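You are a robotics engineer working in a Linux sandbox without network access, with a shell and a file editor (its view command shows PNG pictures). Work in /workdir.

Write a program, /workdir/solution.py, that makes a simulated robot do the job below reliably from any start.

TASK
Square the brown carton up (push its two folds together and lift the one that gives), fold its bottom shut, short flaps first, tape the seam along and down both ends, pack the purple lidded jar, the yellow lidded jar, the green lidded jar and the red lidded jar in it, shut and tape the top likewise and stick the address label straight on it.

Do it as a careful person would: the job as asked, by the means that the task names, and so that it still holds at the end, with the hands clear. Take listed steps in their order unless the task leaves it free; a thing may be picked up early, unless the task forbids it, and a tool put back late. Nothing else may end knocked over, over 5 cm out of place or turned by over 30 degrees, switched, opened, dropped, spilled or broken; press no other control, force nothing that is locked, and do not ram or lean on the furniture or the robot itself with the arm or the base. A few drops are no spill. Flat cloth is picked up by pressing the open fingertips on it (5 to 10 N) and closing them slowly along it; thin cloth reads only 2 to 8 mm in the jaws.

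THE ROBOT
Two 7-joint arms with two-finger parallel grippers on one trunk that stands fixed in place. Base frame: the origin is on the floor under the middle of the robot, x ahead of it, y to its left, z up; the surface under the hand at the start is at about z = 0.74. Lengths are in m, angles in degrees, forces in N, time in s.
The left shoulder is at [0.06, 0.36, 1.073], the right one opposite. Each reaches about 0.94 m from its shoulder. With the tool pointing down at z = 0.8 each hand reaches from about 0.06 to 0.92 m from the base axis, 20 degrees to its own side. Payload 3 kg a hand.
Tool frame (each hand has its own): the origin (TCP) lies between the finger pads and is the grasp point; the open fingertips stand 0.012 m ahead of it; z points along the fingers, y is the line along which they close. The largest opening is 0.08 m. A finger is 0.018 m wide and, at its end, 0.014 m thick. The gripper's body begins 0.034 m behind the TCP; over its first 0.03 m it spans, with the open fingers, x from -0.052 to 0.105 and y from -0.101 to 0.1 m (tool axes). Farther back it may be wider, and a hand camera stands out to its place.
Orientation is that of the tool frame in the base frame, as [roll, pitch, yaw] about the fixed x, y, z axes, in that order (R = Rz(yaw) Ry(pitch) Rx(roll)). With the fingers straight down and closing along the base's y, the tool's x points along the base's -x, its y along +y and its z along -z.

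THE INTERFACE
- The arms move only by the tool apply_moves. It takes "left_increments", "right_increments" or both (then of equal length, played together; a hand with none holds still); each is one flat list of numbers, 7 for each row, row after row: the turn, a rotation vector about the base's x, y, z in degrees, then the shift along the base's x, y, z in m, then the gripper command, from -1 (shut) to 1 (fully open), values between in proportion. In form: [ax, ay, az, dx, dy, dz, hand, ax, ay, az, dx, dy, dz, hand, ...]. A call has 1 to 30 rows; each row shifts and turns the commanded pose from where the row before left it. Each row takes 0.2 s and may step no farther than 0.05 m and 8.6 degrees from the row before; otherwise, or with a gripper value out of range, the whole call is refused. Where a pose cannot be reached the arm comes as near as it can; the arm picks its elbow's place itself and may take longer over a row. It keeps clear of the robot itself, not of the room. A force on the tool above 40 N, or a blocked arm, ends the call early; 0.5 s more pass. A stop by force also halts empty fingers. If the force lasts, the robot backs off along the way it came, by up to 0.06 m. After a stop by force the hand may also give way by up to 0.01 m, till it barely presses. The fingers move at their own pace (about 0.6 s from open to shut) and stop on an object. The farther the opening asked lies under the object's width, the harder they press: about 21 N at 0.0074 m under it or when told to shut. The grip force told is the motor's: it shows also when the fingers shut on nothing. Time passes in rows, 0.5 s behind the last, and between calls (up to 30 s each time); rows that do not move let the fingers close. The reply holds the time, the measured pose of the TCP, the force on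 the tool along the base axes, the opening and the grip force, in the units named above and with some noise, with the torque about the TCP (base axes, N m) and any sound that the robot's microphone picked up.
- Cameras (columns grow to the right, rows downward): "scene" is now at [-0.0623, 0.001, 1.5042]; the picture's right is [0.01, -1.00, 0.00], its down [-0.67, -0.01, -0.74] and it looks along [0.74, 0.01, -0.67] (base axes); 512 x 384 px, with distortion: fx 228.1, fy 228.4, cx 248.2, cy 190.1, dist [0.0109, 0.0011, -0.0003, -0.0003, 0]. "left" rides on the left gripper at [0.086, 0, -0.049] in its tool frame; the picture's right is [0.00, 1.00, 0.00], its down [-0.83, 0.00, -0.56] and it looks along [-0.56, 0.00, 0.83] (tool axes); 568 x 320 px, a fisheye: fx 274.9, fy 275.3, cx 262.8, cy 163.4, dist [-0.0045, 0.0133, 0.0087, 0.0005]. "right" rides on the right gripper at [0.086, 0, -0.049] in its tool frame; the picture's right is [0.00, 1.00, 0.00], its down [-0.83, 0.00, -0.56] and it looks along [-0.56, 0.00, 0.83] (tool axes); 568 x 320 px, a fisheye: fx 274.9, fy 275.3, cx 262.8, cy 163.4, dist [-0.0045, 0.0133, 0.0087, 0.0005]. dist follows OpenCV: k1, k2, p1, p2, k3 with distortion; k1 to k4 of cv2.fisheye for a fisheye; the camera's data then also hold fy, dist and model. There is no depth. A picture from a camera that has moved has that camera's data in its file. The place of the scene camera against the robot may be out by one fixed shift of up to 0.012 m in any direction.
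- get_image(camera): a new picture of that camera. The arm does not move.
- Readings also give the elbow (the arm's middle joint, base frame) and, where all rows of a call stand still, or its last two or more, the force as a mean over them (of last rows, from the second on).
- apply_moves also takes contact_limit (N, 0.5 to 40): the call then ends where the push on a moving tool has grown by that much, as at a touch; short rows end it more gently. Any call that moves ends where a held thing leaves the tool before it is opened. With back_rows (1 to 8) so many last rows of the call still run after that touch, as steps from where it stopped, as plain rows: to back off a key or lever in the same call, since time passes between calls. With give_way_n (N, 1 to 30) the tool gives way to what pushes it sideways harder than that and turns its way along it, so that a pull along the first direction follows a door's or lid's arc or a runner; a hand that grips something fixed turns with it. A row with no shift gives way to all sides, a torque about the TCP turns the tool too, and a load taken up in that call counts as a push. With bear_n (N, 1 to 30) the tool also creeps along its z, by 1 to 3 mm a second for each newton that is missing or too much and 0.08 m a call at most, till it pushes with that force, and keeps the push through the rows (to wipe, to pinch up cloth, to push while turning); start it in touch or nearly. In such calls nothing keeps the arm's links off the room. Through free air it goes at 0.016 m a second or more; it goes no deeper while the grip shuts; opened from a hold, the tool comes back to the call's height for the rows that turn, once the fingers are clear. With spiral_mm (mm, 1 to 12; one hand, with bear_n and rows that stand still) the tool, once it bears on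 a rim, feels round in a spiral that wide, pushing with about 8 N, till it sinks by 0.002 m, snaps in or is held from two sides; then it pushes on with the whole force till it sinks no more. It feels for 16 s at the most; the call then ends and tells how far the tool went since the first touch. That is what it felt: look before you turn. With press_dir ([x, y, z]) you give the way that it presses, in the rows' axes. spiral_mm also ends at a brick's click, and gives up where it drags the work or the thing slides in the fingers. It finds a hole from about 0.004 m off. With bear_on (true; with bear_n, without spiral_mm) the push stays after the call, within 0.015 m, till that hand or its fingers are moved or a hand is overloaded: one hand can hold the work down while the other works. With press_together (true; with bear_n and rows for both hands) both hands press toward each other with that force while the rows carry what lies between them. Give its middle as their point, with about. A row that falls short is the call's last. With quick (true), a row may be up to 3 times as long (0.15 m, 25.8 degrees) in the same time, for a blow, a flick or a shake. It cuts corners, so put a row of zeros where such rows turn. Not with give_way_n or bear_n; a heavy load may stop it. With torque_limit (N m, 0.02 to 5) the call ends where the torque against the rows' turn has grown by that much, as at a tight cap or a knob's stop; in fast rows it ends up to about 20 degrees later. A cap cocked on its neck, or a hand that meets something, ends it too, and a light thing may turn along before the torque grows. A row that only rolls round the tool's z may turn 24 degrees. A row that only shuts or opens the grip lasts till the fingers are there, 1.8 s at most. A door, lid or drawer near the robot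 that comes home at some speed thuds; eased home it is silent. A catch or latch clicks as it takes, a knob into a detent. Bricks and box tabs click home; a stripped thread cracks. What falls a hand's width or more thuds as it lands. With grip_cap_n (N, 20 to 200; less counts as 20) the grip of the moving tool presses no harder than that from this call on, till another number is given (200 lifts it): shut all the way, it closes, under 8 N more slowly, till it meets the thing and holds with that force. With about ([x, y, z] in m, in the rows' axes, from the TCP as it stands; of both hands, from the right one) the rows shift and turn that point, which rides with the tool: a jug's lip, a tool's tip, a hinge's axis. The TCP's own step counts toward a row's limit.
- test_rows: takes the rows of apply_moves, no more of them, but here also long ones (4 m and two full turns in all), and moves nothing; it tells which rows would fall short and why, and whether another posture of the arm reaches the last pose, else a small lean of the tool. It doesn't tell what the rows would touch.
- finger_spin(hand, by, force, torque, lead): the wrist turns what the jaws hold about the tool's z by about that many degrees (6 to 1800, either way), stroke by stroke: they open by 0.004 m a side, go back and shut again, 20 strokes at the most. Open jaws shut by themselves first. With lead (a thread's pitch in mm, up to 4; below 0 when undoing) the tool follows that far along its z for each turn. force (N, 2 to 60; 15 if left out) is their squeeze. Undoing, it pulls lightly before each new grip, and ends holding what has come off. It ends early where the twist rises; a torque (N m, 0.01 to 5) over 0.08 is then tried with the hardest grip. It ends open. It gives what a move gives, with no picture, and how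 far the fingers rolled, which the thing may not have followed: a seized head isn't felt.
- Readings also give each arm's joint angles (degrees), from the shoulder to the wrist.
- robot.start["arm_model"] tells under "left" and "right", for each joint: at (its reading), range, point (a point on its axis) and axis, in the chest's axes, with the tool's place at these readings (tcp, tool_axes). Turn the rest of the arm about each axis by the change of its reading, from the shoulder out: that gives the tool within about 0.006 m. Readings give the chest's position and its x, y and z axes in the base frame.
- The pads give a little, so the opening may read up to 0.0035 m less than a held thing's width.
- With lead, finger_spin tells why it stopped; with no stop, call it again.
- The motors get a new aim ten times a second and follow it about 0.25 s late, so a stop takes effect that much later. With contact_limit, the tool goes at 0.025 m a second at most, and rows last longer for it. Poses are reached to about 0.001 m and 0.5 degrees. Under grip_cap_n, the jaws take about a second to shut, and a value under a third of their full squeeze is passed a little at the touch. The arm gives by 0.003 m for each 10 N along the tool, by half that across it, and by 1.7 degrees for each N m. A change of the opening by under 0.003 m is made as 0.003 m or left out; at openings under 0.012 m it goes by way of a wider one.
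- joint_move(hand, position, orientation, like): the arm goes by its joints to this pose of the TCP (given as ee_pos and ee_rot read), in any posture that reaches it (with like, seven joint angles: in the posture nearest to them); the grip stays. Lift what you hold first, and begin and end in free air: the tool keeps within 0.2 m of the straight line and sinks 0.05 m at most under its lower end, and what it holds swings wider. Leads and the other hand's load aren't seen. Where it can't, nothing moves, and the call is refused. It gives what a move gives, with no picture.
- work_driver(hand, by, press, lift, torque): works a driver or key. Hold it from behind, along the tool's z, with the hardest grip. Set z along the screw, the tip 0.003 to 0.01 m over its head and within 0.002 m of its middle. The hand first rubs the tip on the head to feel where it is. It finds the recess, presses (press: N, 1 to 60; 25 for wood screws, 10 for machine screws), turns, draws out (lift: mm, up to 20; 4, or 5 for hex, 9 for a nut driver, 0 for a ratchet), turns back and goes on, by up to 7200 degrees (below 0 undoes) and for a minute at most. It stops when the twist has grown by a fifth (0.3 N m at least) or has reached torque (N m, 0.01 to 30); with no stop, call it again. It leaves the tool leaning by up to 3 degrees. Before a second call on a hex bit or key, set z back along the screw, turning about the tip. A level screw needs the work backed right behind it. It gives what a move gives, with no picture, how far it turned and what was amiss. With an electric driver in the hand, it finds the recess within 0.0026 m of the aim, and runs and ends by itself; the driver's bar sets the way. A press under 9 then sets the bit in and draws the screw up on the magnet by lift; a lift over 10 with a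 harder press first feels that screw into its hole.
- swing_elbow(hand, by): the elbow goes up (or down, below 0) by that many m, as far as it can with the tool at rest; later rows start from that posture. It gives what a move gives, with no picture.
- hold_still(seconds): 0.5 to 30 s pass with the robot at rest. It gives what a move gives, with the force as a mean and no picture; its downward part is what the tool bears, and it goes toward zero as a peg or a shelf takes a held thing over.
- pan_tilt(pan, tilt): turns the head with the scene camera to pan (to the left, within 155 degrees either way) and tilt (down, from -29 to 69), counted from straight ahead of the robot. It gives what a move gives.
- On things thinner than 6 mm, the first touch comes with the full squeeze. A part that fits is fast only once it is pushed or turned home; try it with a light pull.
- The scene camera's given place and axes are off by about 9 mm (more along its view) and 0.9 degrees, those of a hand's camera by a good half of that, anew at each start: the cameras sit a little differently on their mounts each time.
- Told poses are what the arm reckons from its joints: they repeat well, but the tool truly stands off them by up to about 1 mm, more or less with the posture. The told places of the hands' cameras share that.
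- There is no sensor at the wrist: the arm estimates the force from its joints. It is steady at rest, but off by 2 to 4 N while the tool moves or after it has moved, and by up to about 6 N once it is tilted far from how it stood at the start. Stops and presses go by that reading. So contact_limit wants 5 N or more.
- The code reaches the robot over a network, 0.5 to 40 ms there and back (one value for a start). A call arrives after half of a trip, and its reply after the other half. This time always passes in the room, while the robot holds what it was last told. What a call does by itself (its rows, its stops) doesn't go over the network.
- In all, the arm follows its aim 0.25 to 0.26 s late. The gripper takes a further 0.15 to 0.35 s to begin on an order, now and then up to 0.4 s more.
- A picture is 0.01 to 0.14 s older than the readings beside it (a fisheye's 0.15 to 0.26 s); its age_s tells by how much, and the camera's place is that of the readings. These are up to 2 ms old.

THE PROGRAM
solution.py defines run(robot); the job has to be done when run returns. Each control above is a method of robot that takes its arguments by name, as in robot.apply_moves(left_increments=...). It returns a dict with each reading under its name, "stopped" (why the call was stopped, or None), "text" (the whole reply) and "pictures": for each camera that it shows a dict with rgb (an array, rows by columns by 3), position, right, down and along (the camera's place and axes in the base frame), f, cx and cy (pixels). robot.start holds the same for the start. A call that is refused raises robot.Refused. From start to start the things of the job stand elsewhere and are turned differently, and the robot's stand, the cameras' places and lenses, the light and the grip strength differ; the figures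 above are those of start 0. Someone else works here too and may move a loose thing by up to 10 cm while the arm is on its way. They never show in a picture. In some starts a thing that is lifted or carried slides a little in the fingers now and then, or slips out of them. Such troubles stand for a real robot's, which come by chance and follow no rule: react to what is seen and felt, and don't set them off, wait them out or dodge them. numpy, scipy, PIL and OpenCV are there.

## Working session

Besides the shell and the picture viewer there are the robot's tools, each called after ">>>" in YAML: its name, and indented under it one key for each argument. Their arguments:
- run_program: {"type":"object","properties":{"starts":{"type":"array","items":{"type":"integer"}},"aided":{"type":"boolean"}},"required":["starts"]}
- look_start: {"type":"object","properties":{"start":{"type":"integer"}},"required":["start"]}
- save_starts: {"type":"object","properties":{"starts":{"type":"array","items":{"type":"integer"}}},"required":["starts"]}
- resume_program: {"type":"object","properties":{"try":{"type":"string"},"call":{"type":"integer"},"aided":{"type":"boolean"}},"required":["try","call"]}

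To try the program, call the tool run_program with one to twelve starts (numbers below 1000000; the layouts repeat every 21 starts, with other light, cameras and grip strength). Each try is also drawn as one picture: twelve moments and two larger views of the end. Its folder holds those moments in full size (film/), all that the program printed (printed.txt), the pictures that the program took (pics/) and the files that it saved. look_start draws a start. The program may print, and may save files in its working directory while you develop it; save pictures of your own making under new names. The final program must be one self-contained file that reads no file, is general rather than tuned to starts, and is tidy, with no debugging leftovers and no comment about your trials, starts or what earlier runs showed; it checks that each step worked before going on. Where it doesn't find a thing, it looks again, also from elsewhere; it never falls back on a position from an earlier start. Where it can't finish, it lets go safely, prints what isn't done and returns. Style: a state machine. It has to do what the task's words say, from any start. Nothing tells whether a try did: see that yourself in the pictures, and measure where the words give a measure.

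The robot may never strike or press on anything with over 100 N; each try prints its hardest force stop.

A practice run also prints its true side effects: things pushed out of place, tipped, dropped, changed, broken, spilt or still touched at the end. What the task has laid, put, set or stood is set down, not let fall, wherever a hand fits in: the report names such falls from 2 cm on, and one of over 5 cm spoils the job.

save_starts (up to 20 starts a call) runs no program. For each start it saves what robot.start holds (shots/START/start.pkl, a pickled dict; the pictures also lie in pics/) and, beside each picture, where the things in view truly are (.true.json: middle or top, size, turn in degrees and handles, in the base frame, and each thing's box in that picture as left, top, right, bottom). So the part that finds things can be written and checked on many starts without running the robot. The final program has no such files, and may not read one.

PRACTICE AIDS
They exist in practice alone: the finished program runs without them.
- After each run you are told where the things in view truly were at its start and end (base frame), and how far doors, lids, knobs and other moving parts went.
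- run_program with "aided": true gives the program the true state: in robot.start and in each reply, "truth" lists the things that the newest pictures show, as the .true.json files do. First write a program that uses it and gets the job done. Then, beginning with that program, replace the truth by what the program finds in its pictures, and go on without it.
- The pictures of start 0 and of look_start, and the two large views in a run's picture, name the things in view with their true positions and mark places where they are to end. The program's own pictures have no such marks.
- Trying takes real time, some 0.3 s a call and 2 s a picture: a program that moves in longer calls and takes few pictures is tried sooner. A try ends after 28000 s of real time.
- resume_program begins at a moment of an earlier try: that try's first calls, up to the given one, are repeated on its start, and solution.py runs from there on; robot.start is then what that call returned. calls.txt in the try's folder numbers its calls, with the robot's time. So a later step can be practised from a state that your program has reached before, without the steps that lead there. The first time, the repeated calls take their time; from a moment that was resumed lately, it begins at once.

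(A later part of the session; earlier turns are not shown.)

>>> run_program:
  starts: [3,6,7,8,9,10,12,13]
  aided: true

```text
start 3: the program ran to its end; ended at 603 s after 327 calls; force stops 0; side effects: none; picture: runs/090_start3/film.png
truly, at the start (base frame, m): brown carton middle [0.722, -0.006, 0.742], turned -103.0 degrees; purple lidded jar middle [0.748, 0.287, 0.782], turned -85.0 degrees; brown carton inside top [0.678, 0.004, 0.813], turned -103.0 degrees; yellow lidded jar middle [0.768, 0.199, 0.782], turned -67.0 degrees; green lidded jar middle [0.832, 0.306, 0.782], turned -72.0 degrees; red lidded jar middle [0.852, 0.218, 0.782], turned -89.0 degrees; address label middle [0.848, -0.295, 0.815], turned -93.0 degrees; brown carton back wall middle [0.69, -0.142, 0.751], turned to 178.0 degrees (shut 90.0, open 0.0); brown carton back bottom flap middle [0.606, -0.123, 0.751], turned to 0.0 degrees (shut 90.0, open 0.0); brown carton right bottom flap middle [0.604, -0.148, 0.744], turned to -0.0 degrees (shut 90.0, open 0.0); brown carton back top flap middle [0.774, -0.162, 0.751], turned to 0.0 degrees (shut 90.0, open 0.0); brown carton left wall middle [0.727, 0.018, 0.748], turned to 2.0 degrees (shut 90.0, open 0.0); brown carton front bottom flap middle [0.637, 0.014, 0.742], turned to 0.0 degrees (shut 90.0, open 0.0); brown carton left bottom flap middle [0.647, 0.037, 0.748], turned to 0.0 degrees (shut 90.0, open 0.0); brown carton front top flap middle [0.806, -0.026, 0.742], turned to 0.0 degrees (shut 90.0, open 0.0); brown carton left top flap middle [0.807, 0.0, 0.748], turned to 0.0 degrees (shut 90.0, open 0.0)
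truly, at the end (base frame, m): brown carton middle [0.637, -0.129, 0.861], turned -1.0 degrees; purple lidded jar middle [0.748, 0.287, 0.782], turned -85.0 degrees; brown carton inside top [0.639, -0.057, 0.906], turned -1.0 degrees; yellow lidded jar middle [0.768, 0.199, 0.782], turned -67.0 degrees; green lidded jar middle [0.832, 0.306, 0.782], turned -72.0 degrees; red lidded jar middle [0.852, 0.218, 0.782], turned -89.0 degrees; address label middle [0.848, -0.295, 0.815], turned -93.0 degrees; brown carton front bottom flap middle [0.638, -0.101, 0.934], turned to 52.2 degrees (shut 90.0, open 0.0); brown carton right bottom flap middle [0.702, -0.058, 0.91], turned to 87.6 degrees (shut 90.0, open 0.0); label feeder middle [0.874, -0.296, 0.777], turned -93.0 degrees; brown carton right wall middle [0.737, -0.06, 0.861], turned to 89.0 degrees (shut 90.0, open 0.0); brown carton back bottom flap middle [0.643, -0.014, 0.934], turned to 52.0 degrees (shut 90.0, open 0.0); brown carton left bottom flap middle [0.579, -0.056, 0.91], turned to 87.6 degrees (shut 90.0, open 0.0); red tape gun middle [0.972, -0.068, 0.822], turned -151.0 degrees; brown carton back wall middle [0.643, 0.014, 0.861], turned to 91.0 degrees (shut 90.0, open 0.0); brown carton front top flap middle [0.637, -0.129, 0.775], turned to 0.5 degrees (shut 90.0, open 0.0)
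truly, parts that move: brown carton back wall turns from 90 (shut) to 0 (open) degrees: 178 at the start, 47.1 to 178 on the way, 91 at the end; brown carton back bottom flap turns from 90 (shut) to 0 (open) degrees: 0 at the start, -89.2 to 90.5 on the way, 52 at the end; brown carton right bottom flap turns from 90 (shut) to 0 (open) degrees: -0 at the start, -0 to 100.3 on the way, 87.6 at the end; brown carton back top flap turns from 90 (shut) to 0 (open) degrees: 0 at the start, -1.3 to 6.5 on the way, 1.4 at the end; brown carton left wall turns from 90 (shut) to 0 (open) degrees: 2 at the start, 2 to 89.5 on the way, 89 at the end; brown carton front bottom flap turns from 90 (shut) to 0 (open) degrees: 0 at the start, -88.4 to 90.3 on the way, 52.2 at the end; brown carton left bottom flap turns from 90 (shut) to 0 (open) degrees: 0 at the start, 0 to 103.4 on the way, 87.6 at the end; brown carton front top flap turns from 90 (shut) to 0 (open) degrees: 0 at the start, -0.2 to 6.2 on the way, 0.5 at the end
Setback in carry_gun: INJ: the held thing left the tool
Setback in tape_far_end: INJ: the held thing left the tool
Setback in seize_gun: no hand can get at the tape gun
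Setback in seize_gun: no hand can get at the tape gun
Setback in seize_gun: no hand can get at the tape gun

start 6: the program ran to its end; ended at 436 s after 252 calls; force stops 0; side effects: none; picture: runs/090_start6/film.png
truly, at the start (base frame, m): brown carton middle [0.711, 0.029, 0.742], turned -89.0 degrees; purple lidded jar middle [0.779, 0.29, 0.782], turned -101.0 degrees; brown carton inside top [0.667, 0.028, 0.813], turned -89.0 degrees; yellow lidded jar middle [0.775, 0.2, 0.782], turned -83.0 degrees; green lidded jar middle [0.865, 0.286, 0.782], turned -88.0 degrees; red lidded jar middle [0.861, 0.196, 0.782], turned -105.0 degrees; address label middle [0.825, -0.29, 0.815], turned -83.0 degrees; brown carton back bottom flap middle [0.627, -0.112, 0.751], turned to 0.0 degrees (shut 90.0, open 0.0); brown carton back wall middle [0.713, -0.111, 0.751], turned to 178.0 degrees (shut 90.0, open 0.0); brown carton back top flap middle [0.8, -0.11, 0.751], turned to 0.0 degrees (shut 90.0, open 0.0); label feeder middle [0.851, -0.287, 0.777], turned -83.0 degrees; brown carton front bottom flap middle [0.625, 0.027, 0.742], turned to 0.0 degrees (shut 90.0, open 0.0); brown carton left bottom flap middle [0.629, 0.053, 0.748], turned to 0.0 degrees (shut 90.0, open 0.0); brown carton left wall middle [0.711, 0.054, 0.748], turned to 2.0 degrees (shut 90.0, open 0.0); red tape gun middle [0.762, -0.463, 0.769], turned 17.0 degrees; brown carton front top flap middle [0.798, 0.03, 0.742], turned to 0.0 degrees (shut 90.0, open 0.0)
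truly, at the end (base frame, m): brown carton middle [0.638, -0.147, 0.861], turned -5.0 degrees; purple lidded jar middle [0.779, 0.29, 0.782], turned -101.0 degrees; brown carton inside top [0.644, -0.075, 0.906], turned -5.0 degrees; yellow lidded jar middle [0.775, 0.2, 0.782], turned -83.0 degrees; green lidded jar middle [0.865, 0.286, 0.782], turned -88.0 degrees; red lidded jar middle [0.861, 0.196, 0.782], turned -105.0 degrees; address label middle [0.825, -0.29, 0.815], turned -83.0 degrees; brown carton front bottom flap middle [0.64, -0.118, 0.934], turned to 52.6 degrees (shut 90.0, open 0.0); brown carton right bottom flap middle [0.708, -0.079, 0.909], turned to 88.5 degrees (shut 90.0, open 0.0); label feeder middle [0.851, -0.287, 0.777], turned -83.0 degrees; brown carton right wall middle [0.743, -0.083, 0.861], turned to 87.9 degrees (shut 90.0, open 0.0); brown carton back bottom flap middle [0.653, -0.032, 0.934], turned to 52.6 degrees (shut 90.0, open 0.0); brown carton left bottom flap middle [0.585, -0.071, 0.909], turned to 88.5 degrees (shut 90.0, open 0.0); red tape gun middle [0.982, -0.232, 0.769], turned 136.0 degrees; brown carton right top flap middle [0.743, -0.083, 0.779], turned to 0.1 degrees (shut 90.0, open 0.0); brown carton front top flap middle [0.638, -0.146, 0.775], turned to 0.3 degrees (shut 90.0, open 0.0)
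truly, parts that move: brown carton back bottom flap turns from 90 (shut) to 0 (open) degrees: 0 at the start, -88.6 to 90.3 on the way, 52.6 at the end; brown carton back wall turns from 90 (shut) to 0 (open) degrees: 178 at the start, 47.6 to 178 on the way, 92.1 at the end; brown carton back top flap turns from 90 (shut) to 0 (open) degrees: 0 at the start, -2.2 to 1.4 on the way, 1.4 at the end; brown carton front bottom flap turns from 90 (shut) to 0 (open) degrees: 0 at the start, -89.2 to 90.3 on the way, 52.6 at the end; brown carton left bottom flap turns from 90 (shut) to 0 (open) degrees: 0 at the start, 0 to 103.3 on the way, 88.5 at the end; brown carton left wall turns from 90 (shut) to 0 (open) degrees: 2 at the start, 2 to 132.4 on the way, 87.9 at the end; brown carton front top flap turns from 90 (shut) to 0 (open) degrees: 0 at the start, -0.2 to 6.6 on the way, 0.3 at the end; brown carton left top flap turns from 90 (shut) to 0 (open) degrees: 0 at the start, 0 to 0 on the way, -0 at the end
Setback in tape_far_end: INJ: the held thing left the tool
Setback in seize_gun: no hand can get at the tape gun
Setback in seize_gun: no hand can get at the tape gun
Setback in seize_gun: no hand can get at the tape gun

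start 7: the program ran to its end; ended at 705 s after 392 calls; force stops 1, the hardest at 40 N; side effects: tape gun on the floor; picture: runs/090_start7/film.png
truly, at the start (base frame, m): brown carton middle [0.74, 0.024, 0.742], turned -95.0 degrees; purple lidded jar middle [0.762, 0.287, 0.782], turned -100.0 degrees; brown carton inside top [0.695, 0.027, 0.813], turned -95.0 degrees; yellow lidded jar middle [0.759, 0.197, 0.782], turned -82.0 degrees; green lidded jar middle [0.848, 0.283, 0.782], turned -87.0 degrees; red lidded jar middle [0.845, 0.194, 0.782], turned -104.0 degrees; address label middle [0.83, -0.277, 0.815], turned -90.0 degrees; brown carton back bottom flap middle [0.642, -0.109, 0.751], turned to 0.0 degrees (shut 90.0, open 0.0); brown carton back wall middle [0.729, -0.116, 0.751], turned to 178.0 degrees (shut 90.0, open 0.0); brown carton front bottom flap middle [0.654, 0.031, 0.742], turned to 0.0 degrees (shut 90.0, open 0.0); brown carton left bottom flap middle [0.66, 0.055, 0.748], turned to 0.0 degrees (shut 90.0, open 0.0); parcel board middle [0.804, 0.24, 0.745], turned -92.0 degrees; brown carton back top flap middle [0.815, -0.123, 0.751], turned to 0.0 degrees (shut 90.0, open 0.0); brown carton left wall middle [0.742, 0.049, 0.748], turned to 2.0 degrees (shut 90.0, open 0.0); label feeder middle [0.856, -0.277, 0.777], turned -90.0 degrees; brown carton front top flap middle [0.826, 0.017, 0.742], turned to 0.0 degrees (shut 90.0, open 0.0)
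truly, at the end (base frame, m): brown carton middle [0.632, -0.132, 0.861], turned -11.0 degrees; purple lidded jar middle [0.762, 0.287, 0.782], turned -100.0 degrees; brown carton inside top [0.646, -0.061, 0.906], turned -11.0 degrees; yellow lidded jar middle [0.759, 0.197, 0.782], turned -82.0 degrees; green lidded jar middle [0.848, 0.283, 0.782], turned -87.0 degrees; red lidded jar middle [0.845, 0.194, 0.782], turned -104.0 degrees; address label middle [0.83, -0.277, 0.815], turned -90.0 degrees; brown carton front bottom flap middle [0.638, -0.104, 0.934], turned to 52.0 degrees (shut 90.0, open 0.0); brown carton right bottom flap middle [0.706, -0.072, 0.91], turned to 86.9 degrees (shut 90.0, open 0.0); label feeder middle [0.856, -0.277, 0.777], turned -90.0 degrees; brown carton right wall middle [0.741, -0.079, 0.861], turned to 89.8 degrees (shut 90.0, open 0.0); brown carton back bottom flap middle [0.654, -0.018, 0.934], turned to 51.7 degrees (shut 90.0, open 0.0); brown carton left bottom flap middle [0.586, -0.05, 0.91], turned to 87.0 degrees (shut 90.0, open 0.0); brown carton right top flap middle [0.741, -0.079, 0.779], turned to 0.0 degrees (shut 90.0, open 0.0); brown carton front top flap middle [0.633, -0.131, 0.775], turned to 1.4 degrees (shut 90.0, open 0.0); brown carton back wall middle [0.659, 0.01, 0.861], turned to 90.2 degrees (shut 90.0, open 0.0)
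truly, parts that move: brown carton back bottom flap turns from 90 (shut) to 0 (open) degrees: 0 at the start, -88.6 to 90.5 on the way, 51.7 at the end; brown carton back wall turns from 90 (shut) to 0 (open) degrees: 178 at the start, 46.4 to 178 on the way, 90.2 at the end; brown carton front bottom flap turns from 90 (shut) to 0 (open) degrees: 0 at the start, -89.6 to 90.3 on the way, 52 at the end; brown carton left bottom flap turns from 90 (shut) to 0 (open) degrees: 0 at the start, 0 to 105.1 on the way, 87 at the end; brown carton back top flap turns from 90 (shut) to 0 (open) degrees: 0 at the start, -2.3 to 1.4 on the way, 0.6 at the end; brown carton left wall turns from 90 (shut) to 0 (open) degrees: 2 at the start, 2 to 90.1 on the way, 89.8 at the end; brown carton front top flap turns from 90 (shut) to 0 (open) degrees: 0 at the start, -0.5 to 7.2 on the way, 1.4 at the end; brown carton right bottom flap turns from 90 (shut) to 0 (open) degrees: -0 at the start, -0 to 100.3 on the way, 86.9 at the end
Setback in take_gun: stopped in row 12 (right hand): the held thing left the tool; the commanded pose is now the measured one
Setback in carry_gun: INJ: the held thing left the tool
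Setback in carry_gun: INJ: the held thing left the tool
Setback in seize_gun: the tape gun is not to be seen
Setback in seize_gun: the tape gun is not to be seen
Setback in seize_gun: the tape gun is not to be seen

start 8: the program ran to its end; ended at 437 s after 249 calls; force stops 0; side effects: none; picture: runs/090_start8/film.png
truly, at the start (base frame, m): brown carton middle [0.711, 0.019, 0.742], turned -85.0 degrees; purple lidded jar middle [0.76, 0.311, 0.782], turned -96.0 degrees; brown carton inside top [0.666, 0.015, 0.813], turned -85.0 degrees; yellow lidded jar middle [0.764, 0.221, 0.782], turned -78.0 degrees; green lidded jar middle [0.846, 0.314, 0.782], turned -83.0 degrees; red lidded jar middle [0.85, 0.224, 0.782], turned -100.0 degrees; address label middle [0.836, -0.275, 0.815], turned -99.0 degrees; brown carton back bottom flap middle [0.636, -0.127, 0.751], turned to 0.0 degrees (shut 90.0, open 0.0); brown carton front bottom flap middle [0.625, 0.012, 0.742], turned to 0.0 degrees (shut 90.0, open 0.0); brown carton left bottom flap middle [0.627, 0.037, 0.748], turned to 0.0 degrees (shut 90.0, open 0.0); brown carton back wall middle [0.722, -0.121, 0.751], turned to 178.0 degrees (shut 90.0, open 0.0); brown carton left wall middle [0.709, 0.044, 0.748], turned to 2.0 degrees (shut 90.0, open 0.0); brown carton back top flap middle [0.808, -0.114, 0.751], turned to 0.0 degrees (shut 90.0, open 0.0); brown carton front top flap middle [0.797, 0.026, 0.742], turned to 0.0 degrees (shut 90.0, open 0.0); brown carton left top flap middle [0.791, 0.05, 0.748], turned to 0.0 degrees (shut 90.0, open 0.0); label feeder middle [0.861, -0.279, 0.777], turned -99.0 degrees
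truly, at the end (base frame, m): brown carton middle [0.638, -0.149, 0.861], turned -4.0 degrees; purple lidded jar middle [0.76, 0.311, 0.782], turned -96.0 degrees; brown carton inside top [0.644, -0.077, 0.906], turned -4.0 degrees; yellow lidded jar middle [0.764, 0.221, 0.782], turned -78.0 degrees; green lidded jar middle [0.846, 0.314, 0.782], turned -83.0 degrees; red lidded jar middle [0.85, 0.224, 0.782], turned -100.0 degrees; address label middle [0.836, -0.275, 0.815], turned -99.0 degrees; brown carton front bottom flap middle [0.64, -0.12, 0.934], turned to 52.6 degrees (shut 90.0, open 0.0); brown carton right bottom flap middle [0.707, -0.081, 0.909], turned to 88.4 degrees (shut 90.0, open 0.0); brown carton right wall middle [0.743, -0.084, 0.861], turned to 88.0 degrees (shut 90.0, open 0.0); label feeder middle [0.861, -0.279, 0.777], turned -99.0 degrees; brown carton back bottom flap middle [0.652, -0.034, 0.934], turned to 52.5 degrees (shut 90.0, open 0.0); brown carton left bottom flap middle [0.585, -0.074, 0.909], turned to 88.4 degrees (shut 90.0, open 0.0); brown carton right top flap middle [0.742, -0.085, 0.779], turned to 0.8 degrees (shut 90.0, open 0.0); brown carton front top flap middle [0.638, -0.148, 0.775], turned to 0.1 degrees (shut 90.0, open 0.0); brown carton back wall middle [0.654, -0.006, 0.861], turned to 92.0 degrees (shut 90.0, open 0.0)
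truly, parts that move: brown carton back bottom flap turns from 90 (shut) to 0 (open) degrees: 0 at the start, -88.6 to 90.3 on the way, 52.5 at the end; brown carton front bottom flap turns from 90 (shut) to 0 (open) degrees: 0 at the start, -88.9 to 90.3 on the way, 52.6 at the end; brown carton left bottom flap turns from 90 (shut) to 0 (open) degrees: 0 at the start, 0 to 103.1 on the way, 88.4 at the end; brown carton back wall turns from 90 (shut) to 0 (open) degrees: 178 at the start, 47.6 to 178 on the way, 92 at the end; brown carton left wall turns from 90 (shut) to 0 (open) degrees: 2 at the start, 2 to 88.5 on the way, 88 at the end; brown carton back top flap turns from 90 (shut) to 0 (open) degrees: 0 at the start, -1.4 to 1.3 on the way, 1.3 at the end; brown carton front top flap turns from 90 (shut) to 0 (open) degrees: 0 at the start, -0.3 to 6.6 on the way, 0.1 at the end; brown carton left top flap turns from 90 (shut) to 0 (open) degrees: 0 at the start, 0 to 0 on the way, 0 at the end
Setback in carry_gun: INJ: the held thing left the tool
Setback in seize_gun: no hand can get at the tape gun
Setback in seize_gun: no hand can get at the tape gun
Setback in seize_gun: no hand can get at the tape gun

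start 9: the program ran to its end; ended at 649 s after 331 calls; force stops 0; side effects: none; picture: runs/090_start9/film.png
truly, at the start (base frame, m): brown carton middle [0.727, 0.029, 0.742], turned -88.0 degrees; purple lidded jar middle [0.76, 0.312, 0.782], turned -96.0 degrees; brown carton inside top [0.683, 0.028, 0.813], turned -88.0 degrees; yellow lidded jar middle [0.763, 0.222, 0.782], turned -78.0 degrees; green lidded jar middle [0.846, 0.315, 0.782], turned -83.0 degrees; red lidded jar middle [0.849, 0.225, 0.782], turned -100.0 degrees; address label middle [0.818, -0.289, 0.815], turned -99.0 degrees; brown carton back bottom flap middle [0.646, -0.114, 0.751], turned to 0.0 degrees (shut 90.0, open 0.0); brown carton back wall middle [0.732, -0.111, 0.751], turned to 178.0 degrees (shut 90.0, open 0.0); brown carton front bottom flap middle [0.641, 0.026, 0.742], turned to 0.0 degrees (shut 90.0, open 0.0); brown carton left bottom flap middle [0.644, 0.051, 0.748], turned to 0.0 degrees (shut 90.0, open 0.0); brown carton left wall middle [0.726, 0.054, 0.748], turned to 2.0 degrees (shut 90.0, open 0.0); brown carton back top flap middle [0.819, -0.108, 0.751], turned to 0.0 degrees (shut 90.0, open 0.0); parcel board middle [0.804, 0.269, 0.745], turned -88.0 degrees; label feeder middle [0.844, -0.293, 0.777], turned -99.0 degrees
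truly, at the end (base frame, m): brown carton middle [0.636, -0.149, 0.861], turned -5.0 degrees; purple lidded jar middle [0.76, 0.312, 0.782], turned -96.0 degrees; brown carton inside top [0.643, -0.078, 0.906], turned -5.0 degrees; yellow lidded jar middle [0.763, 0.222, 0.782], turned -78.0 degrees; green lidded jar middle [0.846, 0.315, 0.782], turned -83.0 degrees; red lidded jar middle [0.849, 0.225, 0.782], turned -100.0 degrees; address label middle [0.818, -0.289, 0.815], turned -99.0 degrees; brown carton front bottom flap middle [0.639, -0.121, 0.934], turned to 52.5 degrees (shut 90.0, open 0.0); brown carton right bottom flap middle [0.706, -0.082, 0.909], turned to 88.2 degrees (shut 90.0, open 0.0); brown carton right wall middle [0.741, -0.086, 0.861], turned to 88.2 degrees (shut 90.0, open 0.0); label feeder middle [0.844, -0.293, 0.777], turned -99.0 degrees; brown carton back bottom flap middle [0.65, -0.035, 0.934], turned to 52.3 degrees (shut 90.0, open 0.0); red tape gun middle [0.724, -0.439, 0.769], turned 7.0 degrees; brown carton left bottom flap middle [0.584, -0.074, 0.909], turned to 88.2 degrees (shut 90.0, open 0.0); brown carton right top flap middle [0.74, -0.086, 0.779], turned to 1.4 degrees (shut 90.0, open 0.0); brown carton front top flap middle [0.637, -0.149, 0.775], turned to 0.8 degrees (shut 90.0, open 0.0)
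truly, parts that move: brown carton back bottom flap turns from 90 (shut) to 0 (open) degrees: 0 at the start, -88.5 to 90.5 on the way, 52.3 at the end; brown carton back wall turns from 90 (shut) to 0 (open) degrees: 178 at the start, 47.2 to 178 on the way, 91.8 at the end; brown carton front bottom flap turns from 90 (shut) to 0 (open) degrees: 0 at the start, -89.5 to 90.3 on the way, 52.5 at the end; brown carton left bottom flap turns from 90 (shut) to 0 (open) degrees: 0 at the start, 0 to 104.3 on the way, 88.2 at the end; brown carton left wall turns from 90 (shut) to 0 (open) degrees: 2 at the start, 2 to 88.9 on the way, 88.2 at the end; brown carton back top flap turns from 90 (shut) to 0 (open) degrees: 0 at the start, -2.8 to 1.2 on the way, 0.7 at the end; brown carton right bottom flap turns from 90 (shut) to 0 (open) degrees: -0 at the start, -0 to 100.6 on the way, 88.2 at the end; brown carton left top flap turns from 90 (shut) to 0 (open) degrees: 0 at the start, 0 to 0 on the way, -0 at the end
Setback in tape_far_end: the tape gun has slid in the fingers
Setback in return_gun: stopped in row 25 (right hand): the held thing left the tool; the commanded pose is now the measured one
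Setback in carry_gun: the tape gun has slid in the fingers

start 10: the program ran to its end; ended at 350 s after 196 calls; force stops 0; side effects: none; picture: runs/090_start10/film.png
truly, at the start (base frame, m): brown carton middle [0.712, 0.002, 0.742], turned -111.0 degrees; purple lidded jar middle [0.772, 0.286, 0.782], turned -100.0 degrees; brown carton inside top [0.67, 0.018, 0.813], turned -111.0 degrees; yellow lidded jar middle [0.769, 0.196, 0.782], turned -82.0 degrees; green lidded jar middle [0.858, 0.283, 0.782], turned -87.0 degrees; red lidded jar middle [0.855, 0.193, 0.782], turned -104.0 degrees; address label middle [0.852, -0.276, 0.815], turned -87.0 degrees; brown carton back bottom flap middle [0.581, -0.098, 0.751], turned to 0.0 degrees (shut 90.0, open 0.0); brown carton back wall middle [0.662, -0.128, 0.751], turned to 178.0 degrees (shut 90.0, open 0.0); brown carton back top flap middle [0.743, -0.159, 0.751], turned to 0.0 degrees (shut 90.0, open 0.0); parcel board middle [0.813, 0.24, 0.745], turned -92.0 degrees; brown carton front bottom flap middle [0.631, 0.033, 0.742], turned to 0.0 degrees (shut 90.0, open 0.0); brown carton left bottom flap middle [0.644, 0.055, 0.748], turned to 0.0 degrees (shut 90.0, open 0.0); brown carton left wall middle [0.721, 0.026, 0.748], turned to 2.0 degrees (shut 90.0, open 0.0); brown carton front top flap middle [0.792, -0.029, 0.742], turned to 0.0 degrees (shut 90.0, open 0.0); red tape gun middle [0.746, -0.448, 0.769], turned 20.0 degrees
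truly, at the end (base frame, m): brown carton middle [0.648, -0.149, 0.861], turned -3.0 degrees; purple lidded jar middle [0.772, 0.286, 0.782], turned -100.0 degrees; brown carton inside top [0.652, -0.077, 0.906], turned -3.0 degrees; yellow lidded jar middle [0.769, 0.196, 0.782], turned -82.0 degrees; green lidded jar middle [0.858, 0.283, 0.782], turned -87.0 degrees; red lidded jar middle [0.855, 0.193, 0.782], turned -104.0 degrees; address label middle [0.852, -0.276, 0.815], turned -87.0 degrees; brown carton front bottom flap middle [0.65, -0.113, 0.912], turned to 90.3 degrees (shut 90.0, open 0.0); brown carton back bottom flap middle [0.659, -0.041, 0.912], turned to 90.3 degrees (shut 90.0, open 0.0); brown carton left bottom flap middle [0.593, -0.075, 0.908], turned to 90.0 degrees (shut 90.0, open 0.0); brown carton right bottom flap middle [0.716, -0.08, 0.908], turned to 90.0 degrees (shut 90.0, open 0.0); brown carton back wall middle [0.661, -0.006, 0.861], turned to 92.2 degrees (shut 90.0, open 0.0); brown carton left wall middle [0.558, -0.071, 0.861], turned to 87.8 degrees (shut 90.0, open 0.0); brown carton right wall middle [0.751, -0.083, 0.861], turned to 87.8 degrees (shut 90.0, open 0.0); brown carton front top flap middle [0.648, -0.148, 0.775], turned to 0.7 degrees (shut 90.0, open 0.0); brown carton back top flap middle [0.661, -0.007, 0.775], turned to 1.8 degrees (shut 90.0, open 0.0)
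truly, parts that move: brown carton back bottom flap turns from 90 (shut) to 0 (open) degrees: 0 at the start, -87.9 to 90.3 on the way, 90.3 at the end; brown carton back wall turns from 90 (shut) to 0 (open) degrees: 178 at the start, 47 to 178 on the way, 92.2 at the end; brown carton back top flap turns from 90 (shut) to 0 (open) degrees: 0 at the start, -1 to 1.9 on the way, 1.8 at the end; brown carton front bottom flap turns from 90 (shut) to 0 (open) degrees: 0 at the start, -89.7 to 90.3 on the way, 90.3 at the end; brown carton left bottom flap turns from 90 (shut) to 0 (open) degrees: 0 at the start, 0 to 103 on the way, 90 at the end; brown carton left wall turns from 90 (shut) to 0 (open) degrees: 2 at the start, 2 to 89.1 on the way, 87.8 at the end; brown carton front top flap turns from 90 (shut) to 0 (open) degrees: 0 at the start, -2.3 to 5.9 on the way, 0.7 at the end; brown carton right bottom flap turns from 90 (shut) to 0 (open) degrees: -0 at the start, -0 to 101.9 on the way, 90 at the end

start 12: the program ran to its end; ended at 429 s after 249 calls; force stops 0; side effects: none; picture: runs/090_start12/film.png
truly, at the start (base frame, m): purple lidded jar middle [0.78, 0.314, 0.782], turned -116.0 degrees; brown carton inside top [0.691, 0.008, 0.813], turned -91.0 degrees; yellow lidded jar middle [0.752, 0.229, 0.782], turned -98.0 degrees; green lidded jar middle [0.862, 0.288, 0.782], turned -103.0 degrees; red lidded jar middle [0.834, 0.202, 0.782], turned -120.0 degrees; address label middle [0.84, -0.289, 0.815], turned -95.0 degrees; brown carton back bottom flap middle [0.646, -0.131, 0.751], turned to 0.0 degrees (shut 90.0, open 0.0); brown carton back wall middle [0.733, -0.132, 0.751], turned to 178.0 degrees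 (shut 90.0, open 0.0); brown carton front bottom flap middle [0.649, 0.009, 0.742], turned to 0.0 degrees (shut 90.0, open 0.0); brown carton left bottom flap middle [0.654, 0.034, 0.748], turned to 0.0 degrees (shut 90.0, open 0.0); brown carton left wall middle [0.736, 0.033, 0.748], turned to 2.0 degrees (shut 90.0, open 0.0); brown carton back top flap middle [0.819, -0.134, 0.751], turned to 0.0 degrees (shut 90.0, open 0.0); brown carton front top flap middle [0.822, 0.006, 0.742], turned to 0.0 degrees (shut 90.0, open 0.0); brown carton left top flap middle [0.818, 0.031, 0.748], turned to 0.0 degrees (shut 90.0, open 0.0); label feeder middle [0.866, -0.291, 0.777], turned -95.0 degrees; red tape gun middle [0.745, -0.425, 0.769], turned 10.0 degrees
truly, at the end (base frame, m): brown carton middle [0.638, -0.147, 0.861], turned -5.0 degrees; purple lidded jar middle [0.78, 0.314, 0.782], turned -116.0 degrees; brown carton inside top [0.644, -0.075, 0.906], turned -5.0 degrees; yellow lidded jar middle [0.752, 0.229, 0.782], turned -98.0 degrees; green lidded jar middle [0.862, 0.288, 0.782], turned -103.0 degrees; red lidded jar middle [0.834, 0.202, 0.782], turned -120.0 degrees; address label middle [0.84, -0.289, 0.815], turned -95.0 degrees; brown carton front bottom flap middle [0.64, -0.118, 0.934], turned to 52.6 degrees (shut 90.0, open 0.0); brown carton right bottom flap middle [0.707, -0.08, 0.909], turned to 88.4 degrees (shut 90.0, open 0.0); brown carton right wall middle [0.743, -0.084, 0.861], turned to 88.0 degrees (shut 90.0, open 0.0); label feeder middle [0.866, -0.291, 0.777], turned -95.0 degrees; brown carton back bottom flap middle [0.653, -0.032, 0.934], turned to 52.4 degrees (shut 90.0, open 0.0); brown carton left bottom flap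 middle [0.585, -0.071, 0.909], turned to 88.4 degrees (shut 90.0, open 0.0); brown carton right top flap middle [0.742, -0.084, 0.779], turned to 1.0 degrees (shut 90.0, open 0.0); brown carton front top flap middle [0.638, -0.146, 0.775], turned to 0.7 degrees (shut 90.0, open 0.0); brown carton back wall middle [0.655, -0.004, 0.861], turned to 92.0 degrees (shut 90.0, open 0.0)
truly, parts that move: brown carton back bottom flap turns from 90 (shut) to 0 (open) degrees: 0 at the start, -88.7 to 90.5 on the way, 52.4 at the end; brown carton back wall turns from 90 (shut) to 0 (open) degrees: 178 at the start, 46.1 to 178 on the way, 92 at the end; brown carton front bottom flap turns from 90 (shut) to 0 (open) degrees: 0 at the start, -89.2 to 90.3 on the way, 52.6 at the end; brown carton left bottom flap turns from 90 (shut) to 0 (open) degrees: 0 at the start, 0 to 104.5 on the way, 88.4 at the end; brown carton left wall turns from 90 (shut) to 0 (open) degrees: 2 at the start, 2 to 90.4 on the way, 88 at the end; brown carton back top flap turns from 90 (shut) to 0 (open) degrees: 0 at the start, -1.2 to 1.2 on the way, 1.2 at the end; brown carton front top flap turns from 90 (shut) to 0 (open) degrees: 0 at the start, -1.9 to 6 on the way, 0.7 at the end; brown carton left top flap turns from 90 (shut) to 0 (open) degrees: 0 at the start, 0 to 0 on the way, -0 at the end
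Setback in carry_gun: INJ: the held thing left the tool
Setback in seize_gun: no hand can get at the tape gun
Setback in seize_gun: no hand can get at the tape gun
Setback in seize_gun: no hand can get at the tape gun

start 13: the program ran to its end; ended at 449 s after 252 calls; force stops 0; side effects: none; picture: runs/090_start13/film.png
truly, at the start (base frame, m): brown carton middle [0.724, 0.005, 0.742], turned -101.0 degrees; purple lidded jar middle [0.766, 0.316, 0.782], turned -115.0 degrees; brown carton inside top [0.68, 0.014, 0.813], turned -101.0 degrees; yellow lidded jar middle [0.739, 0.23, 0.782], turned -97.0 degrees; green lidded jar middle [0.848, 0.29, 0.782], turned -102.0 degrees; red lidded jar middle [0.821, 0.204, 0.782], turned -119.0 degrees; address label middle [0.834, -0.292, 0.815], turned -90.0 degrees; brown carton back bottom flap middle [0.613, -0.116, 0.751], turned to 0.0 degrees (shut 90.0, open 0.0); brown carton back wall middle [0.698, -0.132, 0.751], turned to 178.0 degrees (shut 90.0, open 0.0); brown carton front bottom flap middle [0.639, 0.022, 0.742], turned to 0.0 degrees (shut 90.0, open 0.0); brown carton left bottom flap middle [0.648, 0.045, 0.748], turned to 0.0 degrees (shut 90.0, open 0.0); brown carton left wall middle [0.729, 0.03, 0.748], turned to 2.0 degrees (shut 90.0, open 0.0); brown carton back top flap middle [0.782, -0.148, 0.751], turned to 0.0 degrees (shut 90.0, open 0.0); brown carton front top flap middle [0.809, -0.011, 0.742], turned to 0.0 degrees (shut 90.0, open 0.0); brown carton left top flap middle [0.81, 0.015, 0.748], turned to 0.0 degrees (shut 90.0, open 0.0)
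truly, at the end (base frame, m): brown carton middle [0.634, -0.148, 0.861], turned -5.0 degrees; purple lidded jar middle [0.766, 0.316, 0.782], turned -115.0 degrees; brown carton inside top [0.641, -0.077, 0.906], turned -5.0 degrees; yellow lidded jar middle [0.739, 0.23, 0.782], turned -97.0 degrees; green lidded jar middle [0.848, 0.29, 0.782], turned -102.0 degrees; red lidded jar middle [0.821, 0.204, 0.782], turned -119.0 degrees; address label middle [0.834, -0.292, 0.815], turned -90.0 degrees; brown carton front bottom flap middle [0.637, -0.12, 0.934], turned to 52.5 degrees (shut 90.0, open 0.0); brown carton right bottom flap middle [0.704, -0.081, 0.909], turned to 88.3 degrees (shut 90.0, open 0.0); brown carton right wall middle [0.739, -0.085, 0.861], turned to 88.1 degrees (shut 90.0, open 0.0); label feeder middle [0.86, -0.292, 0.777], turned -90.0 degrees; red tape gun middle [0.964, -0.189, 0.827], turned 172.0 degrees; brown carton back bottom flap middle [0.649, -0.034, 0.934], turned to 52.5 degrees (shut 90.0, open 0.0); brown carton left bottom flap middle [0.582, -0.073, 0.909], turned to 88.3 degrees (shut 90.0, open 0.0); brown carton right top flap middle [0.739, -0.085, 0.779], turned to 1.0 degrees (shut 90.0, open 0.0); brown carton front top flap middle [0.634, -0.148, 0.775], turned to 0.8 degrees (shut 90.0, open 0.0)
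truly, parts that move: brown carton back bottom flap turns from 90 (shut) to 0 (open) degrees: 0 at the start, -89 to 90.3 on the way, 52.5 at the end; brown carton back wall turns from 90 (shut) to 0 (open) degrees: 178 at the start, 46.5 to 178 on the way, 91.9 at the end; brown carton front bottom flap turns from 90 (shut) to 0 (open) degrees: 0 at the start, -89.8 to 90.3 on the way, 52.5 at the end; brown carton left bottom flap turns from 90 (shut) to 0 (open) degrees: 0 at the start, 0 to 103.1 on the way, 88.3 at the end; brown carton left wall turns from 90 (shut) to 0 (open) degrees: 2 at the start, 2 to 89.7 on the way, 88.1 at the end; brown carton back top flap turns from 90 (shut) to 0 (open) degrees: 0 at the start, -1.3 to 1.4 on the way, 1.4 at the end; brown carton front top flap turns from 90 (shut) to 0 (open) degrees: 0 at the start, -2.1 to 5.1 on the way, 0.8 at the end; brown carton left top flap turns from 90 (shut) to 0 (open) degrees: 0 at the start, 0 to 0 on the way, 0 at the end
Setback in tape_far_end: INJ: the held thing left the tool
Setback in seize_gun: no hand can get at the tape gun
Setback in seize_gun: no hand can get at the tape gun
Setback in seize_gun: no hand can get at the tape gun
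```

```bash
cd /workdir; for s in 3 6 7 8 9 12 13; do echo "--- $s"; grep -E "INJECTED|GUNTRUTH|PLAN cost|SETBACK|DRILL END|GUN \[|GUN None|== (slide|bring|flip|trail|return)|STOP" runs/090_start$s/log.txt | awk '/INJECTED|SETBACK/{on=1} on' | cut -c1-170 | head -34; done
```

```text
--- 3
   INJECTED ('carry_gun', 6) gap 0.0
SETBACK carry_gun INJ: the held thing left the tool
   GUNTRUTH dropped views 163..163 stale [714, -193, 769] [802, -157, 769] -168.0 0
   GUN [798,-158,769] ypr [191,0,0] score [[0.66]] 
   GUN [798,-158,769] ypr [191,0,0] score [[0.63]] ERR [-2.5,0.3,0.1,-0.6]
   PLAN cost 1.7 hip own 1.7 gap 52 yaw 191 rev 0 z[0.03, -0.17, -0.99] berth [644, -75]
== bring_gun (after call 190)
   GUN [664,-457,769] ypr [9,0,0] score [[0.58]] ERR [1.1,-1.7,0.0,-0.1]
   GUN [664,-457,769] ypr [9,0,0] score [[0.58]] 
   INJECTED ('tape_far_end', 11) gap 0.0
SETBACK tape_far_end INJ: the held thing left the tool
   GUNTRUTH dropped views 242..242 stale [972, -68, 822] [1031, -35, 889] -151.0 90
   GUN None score [[0.03]] 
   GUN [1030,-35,886] ypr [209,34,270] score [[0.41]] ERR [0.4,0.1,-1.3,0.3]
   PLAN cost inf
SETBACK seize_gun no hand can get at the tape gun
   GUN None score [[0]] 
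   GUN [1030,-35,886] ypr [209,34,270] score [[0.4]] ERR [0.3,0.3,-1.2,0.2]
   PLAN cost inf
SETBACK seize_gun no hand can get at the tape gun
   GUN None score [[0.03]] 
   GUN [1030,-35,886] ypr [209,34,270] score [[0.41]] ERR [0.4,0.5,-1.0,0.3]
   PLAN cost inf
SETBACK seize_gun no hand can get at the tape gun
   DRILL END recover {'plan': [], 'rows': 0, 'state': 'seize_gun', 'fails': 4, 'fresh': False}
--- 6
   INJECTED ('tape_far_end', 9) gap 0.0
SETBACK tape_far_end INJ: the held thing left the tool
   GUNTRUTH dropped views 167..167 stale [830, -92, 1000] [821, -90, 1094] -177.0 89
   GUN None score [[0.33]] 
   GUN [1034,-307,768] ypr [136,-1,181] score [[0.56]] ERR [-1.8,0.5,-0.6,0.1]
   PLAN cost inf
SETBACK seize_gun no hand can get at the tape gun
   GUN None score [[0.32]] 
   GUN [1035,-307,767] ypr [136,-1,182] score [[0.55]] ERR [-1.6,0.5,-1.0,0.1]
   PLAN cost inf
SETBACK seize_gun no hand can get at the tape gun
   GUN None score [[0.33]] 
   GUN [1035,-307,768] ypr [136,-1,182] score [[0.55]] ERR [-1.6,0.4,-0.9,0.1]
   PLAN cost inf
SETBACK seize_gun no hand can get at the tape gun
   DRILL END recover {'plan': [('carry_gun', 14)], 'rows': 0, 'state': 'seize_gun', 'fails': 4, 'fresh': False}
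--- 7
SETBACK take_gun stopped in row 12 (right hand): the held thing left the tool; the commanded pose is now the measured one
   GUN None score [[0.37]] 
   GUN [581,-426,769] ypr [-36,0,1] score [[0.46]] ERR [0.6,-1.1,0.5,-0.1]
   PLAN cost 0.0 neck own 0.0 gap 46 yaw -36 rev 0 z[0.23, -0.15, -0.96] berth [651, -77]
== bring_gun (after call 185)
   GUN [653,-485,769] ypr [3,0,0] score [[0.57]] ERR [0.8,-1.4,0.0,-0.4]
   GUN [654,-485,769] ypr [3,0,0] score [[0.59]] 
   INJECTED ('carry_gun', 5) gap 0.0
SETBACK carry_gun INJ: the held thing left the tool
   GUNTRUTH dropped views 232..232 fresh [676, -230, 804] [769, -225, 826] -177.0 90
   GUN None score [[0.17]] 
   GUN [767,-226,825] ypr [183,3,270] score [[0.56]] ERR [0.1,-0.7,0.1,0.3]
   PLAN cost 1.3 waist own 1.3 gap 67 yaw 163 rev 0 z[-0.26, 0.08, -0.96] berth [644, -76]
== bring_gun (after call 259)
264 t516 set_down:1075 |R [664,-483,844] F[3.1,-0.2,0.1] g34.0 STOP stopped in row 17 (right hand): the force on the tool changed by as much as was asked; the commanded p
   GUN [632,-488,769] ypr [-5,0,0] score [[0.55]] ERR [1.7,-1.7,0.0,-0.2]
   GUN [632,-489,769] ypr [-5,0,0] score [[0.52]] 
293 t569 carry_gun:1451 |R [663,-287,970] F[2.0,-2.1,-0.5] g0.0 STOP stopped in row 7 (right hand): the force on the tool passed its limit at 40 N (the readings are from 
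   INJECTED ('carry_gun', 1) gap 0.0
SETBACK carry_gun INJ: the held thing left the tool
   GUNTRUTH dropped views 307..307 stale [693, -499, 927] [676, -496, 1020] 42.0 90
   GUN None score [[0]] 
   GUN None score [[0.08]] 
SETBACK seize_gun the tape gun is not to be seen
   GUN None score [[0]] 
   GUN None score [[0.09]] 
SETBACK seize_gun the tape gun is not to be seen
   GUN None score [[0]] 
   GUN None score [[0.09]] 
SETBACK seize_gun the tape gun is not to be seen
   DRILL END recover {'plan': [], 'rows': 0, 'state': 'seize_gun', 'fails': 4, 'fresh': False}
--- 8
   INJECTED ('carry_gun', 10) gap 0.0
SETBACK carry_gun INJ: the held thing left the tool
   GUNTRUTH dropped views 164..164 stale [920, 55, 789] [946, 145, 772] -106.0 90
   GUN None score [[0]] 
   GUN [944,142,772] ypr [-105,-21,271] score [[0.5]] 
   PLAN cost inf
SETBACK seize_gun no hand can get at the tape gun
   GUN None score [[0]] 
   GUN [944,142,772] ypr [-105,-21,271] score [[0.51]] 
   PLAN cost inf
SETBACK seize_gun no hand can get at the tape gun
   GUN None score [[0.02]] 
   GUN [944,142,773] ypr [-105,-21,271] score [[0.51]] 
   PLAN cost inf
SETBACK seize_gun no hand can get at the tape gun
   DRILL END recover {'plan': [('carry_gun', 12)], 'rows': 0, 'state': 'seize_gun', 'fails': 4, 'fresh': False}
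--- 9
   INJECTED ('tape_far_end', 5) gap 0.0241
SETBACK tape_far_end the tape gun has slid in the fingers
== return_gun (after call 161) jut 0.0 hang 0.0
163 t292 return_gun:1552 |R [656,-462,1074] F[0.6,-1.0,-1.7] g0.0 STOP stopped in row 25 (right hand): the held thing left the tool; the commanded pose is now the measure
SETBACK return_gun stopped in row 25 (right hand): the held thing left the tool; the commanded pose is now the measured one
   GUN None score [[0.18]] 
   GUN [828,-381,823] ypr [204,2,272] score [[0.58]] ERR [0.8,-2.4,-0.7,-0.1]
   PLAN cost 0.5 neck own 0.5 gap 58 yaw 24 rev 180 z[-0.24, -0.14, -0.96] berth [654, -80]
== bring_gun (after call 199)
203 t389 set_down:1075 |R [694,-451,818] F[-1.8,0.3,-3.4] g34.0 q[-69,64,58,108,-19,36,-197] STOP stopped in row 24 (right hand): the force on the tool changed by as much
   GUN [657,-454,769] ypr [-14,0,0] score [[0.61]] ERR [1.7,-2.8,0.0,-0.6]
   GUN [657,-454,768] ypr [-13,0,1] score [[0.61]] ERR [1.8,-2.7,-0.4,-0.3]
   PLAN cost 0.0 neck own 0.0 gap 46 yaw -13 rev 0 z[0.27, -0.06, -0.96] berth [654, -80]
== bring_gun (after call 232)
   GUN [659,-458,769] ypr [8,0,0] score [[0.58]] ERR [2.2,-2.0,0.0,-0.7]
   GUN [659,-458,769] ypr [8,0,0] score [[0.57]] 
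   INJECTED ('carry_gun', 3) gap 0.0343
SETBACK carry_gun the tape gun has slid in the fingers
   GUN None score [[0.16]] 
   GUN [787,-244,826] ypr [186,3,270] score [[0.56]] ERR [-0.1,-0.5,-1.1,0.5]
   PLAN cost 1.1 neck own 1.1 gap 67 yaw 166 rev 0 z[-0.27, 0.07, -0.96] berth [645, -79]
== bring_gun (after call 303)
307 t618 set_down:1075 |R [694,-451,850] F[-1.1,0.6,-3.7] g34.0 STOP stopped in row 15 (right hand): the force on the tool changed by as much as was asked; the commanded 
   GUN [637,-468,769] ypr [6,0,0] score [[0.58]] ERR [2.2,-2.0,0.0,-0.9]
   GUN [637,-468,768] ypr [7,0,1] score [[0.6]] ERR [2.4,-1.8,-0.5,-0.5]
   DRILL END all recovered
--- 12
   INJECTED ('carry_gun', 11) gap 0.0
SETBACK carry_gun INJ: the held thing left the tool
   GUNTRUTH dropped views 164..164 stale [960, 1, 767] [983, 93, 761] -94.0 174
   GUN None score [[0.25]] 
   GUN [988,91,758] ypr [-94,-4,178] score [[0.56]] 
   PLAN cost inf
SETBACK seize_gun no hand can get at the tape gun
   GUN None score [[0.22]] 
   GUN [994,91,758] ypr [-94,-3,178] score [[0.59]] 
   PLAN cost inf
SETBACK seize_gun no hand can get at the tape gun
   GUN None score [[0.23]] 
   GUN [998,91,759] ypr [-94,-3,180] score [[0.6]] 
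   PLAN cost inf
SETBACK seize_gun no hand can get at the tape gun
   DRILL END recover {'plan': [('tape_far_end', 10)], 'rows': 0, 'state': 'seize_gun', 'fails': 4, 'fresh': False}
--- 13
   INJECTED ('tape_far_end', 10) gap 0.0
SETBACK tape_far_end INJ: the held thing left the tool
   GUNTRUTH dropped views 167..167 stale [964, -189, 827] [1026, -211, 895] 172.0 126
   GUN None score [[0]] 
   GUN [1024,-212,892] ypr [172,41,221] score [[0.49]] ERR [0.5,-1.3,-3.1,0.1]
   PLAN cost inf
SETBACK seize_gun no hand can get at the tape gun
   GUN None score [[0.02]] 
   GUN [1025,-212,892] ypr [172,41,221] score [[0.48]] ERR [0.7,-1.4,-2.9,0.0]
   PLAN cost inf
SETBACK seize_gun no hand can get at the tape gun
   GUN None score [[0.01]] 
   GUN [1024,-212,892] ypr [172,41,221] score [[0.48]] ERR [0.4,-1.2,-3.2,-0.1]
   PLAN cost inf
SETBACK seize_gun no hand can get at the tape gun
   DRILL END recover {'plan': [('tape_far_end', 7)], 'rows': 0, 'state': 'seize_gun', 'fails': 4, 'fresh': False}
```

```bash
cd /workdir; for d in runs/07[89]_* runs/086_* runs/090_start7; do grep -H -E "^SETBACK (take_gun|carry_gun|tape_far_end|tape_seam|tape_near_end|lay_gun|return_gun|trail_gun)" -B2 $d/log.txt 2>/dev/null | grep -v "^--" | sed 's#runs/##; s#/log.txt##' | cut -c1-175; done | head -90; ls runs/079_start62
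```

```text
078_start60-   HANDLE_SEATED True score [[0.54,0.49]] 
078_start60-260 t464 tape_far_end:2046 |R [701,-451,1030] F[-3.2,-4.4,1.0] g0.0 >> heard: thud STOP stopped in row 15 (right hand): the held thing left the tool; the commanded
078_start60:SETBACK tape_far_end stopped in row 15 (right hand): the held thing left the tool; the commanded pose is now the measured one
078_start60-755 t1367 grasp:991 |R [705,-455,795] F[-0.2,2.0,-6.4] g21.9
078_start60-756 t1371 take_gun:1360 |R [706,-455,932] F[-0.8,-0.5,-0.5] g0.0 STOP stopped in row 14 (right hand): the held thing left the tool; the commanded pose is now the m
078_start60:SETBACK take_gun stopped in row 14 (right hand): the held thing left the tool; the commanded pose is now the measured one
086_start1-   HANDLE_SEATED True score [[0.63,0.63]] 
086_start1-157 t290 carry_gun:1380 |R [800,-227,1032] F[-1.6,2.8,-2.0] g0.0 STOP stopped in row 4 (right hand): the held thing left the tool; the commanded pose is now the mea
086_start1:SETBACK carry_gun stopped in row 4 (right hand): the held thing left the tool; the commanded pose is now the measured one
086_start11-   HANDLE_SEATED True score [[0.6,0.59]] 
086_start11-151 t277 carry_gun:1380 |R [826,-87,1049] F[0.0,-3.5,-0.5] g0.0 STOP stopped in row 7 (right hand): the held thing left the tool; the commanded pose is now the mea
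086_start11:SETBACK carry_gun stopped in row 7 (right hand): the held thing left the tool; the commanded pose is now the measured one
086_start62-404 t744 carry_gun:1378 |R [658,-246,972] F[-4.2,-0.5,0.9] g31.1 T[0.55,1.54,-0.25]
086_start62-   HANDLE_SEATED False score [[0.29,0.15]] 
086_start62:SETBACK carry_gun the tape gun has slid in the fingers
086_start65-== tape_far_end (after call 151)
086_start65-   HANDLE_SEATED False score [[0.13,0.1]] 
086_start65:SETBACK tape_far_end the tape gun has slid in the fingers
086_start65-158 t270 return_gun:1478 |R [808,-285,1169] F[-0.8,-0.1,-3.3] g21.8
086_start65-159 t277 return_gun:1479 |R [648,-467,1076] F[-0.1,0.6,0.9] g0.0 STOP stopped in row 30 (right hand): the held thing left the tool; the commanded pose is now the m
086_start65:SETBACK return_gun stopped in row 30 (right hand): the held thing left the tool; the commanded pose is now the measured one
090_start7-147 t265 grasp:1070 |R [696,-480,797] F[-0.1,1.8,2.4] g21.6
090_start7-148 t268 take_gun:1444 |R [696,-479,917] F[0.9,1.1,1.7] g0.0 STOP stopped in row 12 (right hand): the held thing left the tool; the commanded pose is now the measur
090_start7:SETBACK take_gun stopped in row 12 (right hand): the held thing left the tool; the commanded pose is now the measured one
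090_start7-   INJECTED ('carry_gun', 5) gap 0.0
090_start7-219 t417 carry_gun:1451 |L [593,-76,928] F[-5.4,1.7,28.2] g78.9 |R [681,-244,972] F[1.9,-0.3,0.8] g0.0
090_start7:SETBACK carry_gun INJ: the held thing left the tool
090_start7-   INJECTED ('carry_gun', 1) gap 0.0
090_start7-294 t571 carry_gun:1451 |L [591,-52,933] F[-1.7,1.4,8.9] g80.0 |R [663,-287,970] F[2.2,-1.9,-0.7] g0.0 >> heard: thud
090_start7:SETBACK carry_gun INJ: the held thing left the tool
calls.txt
film
film.png
pics
printed.txt
solution.py
```

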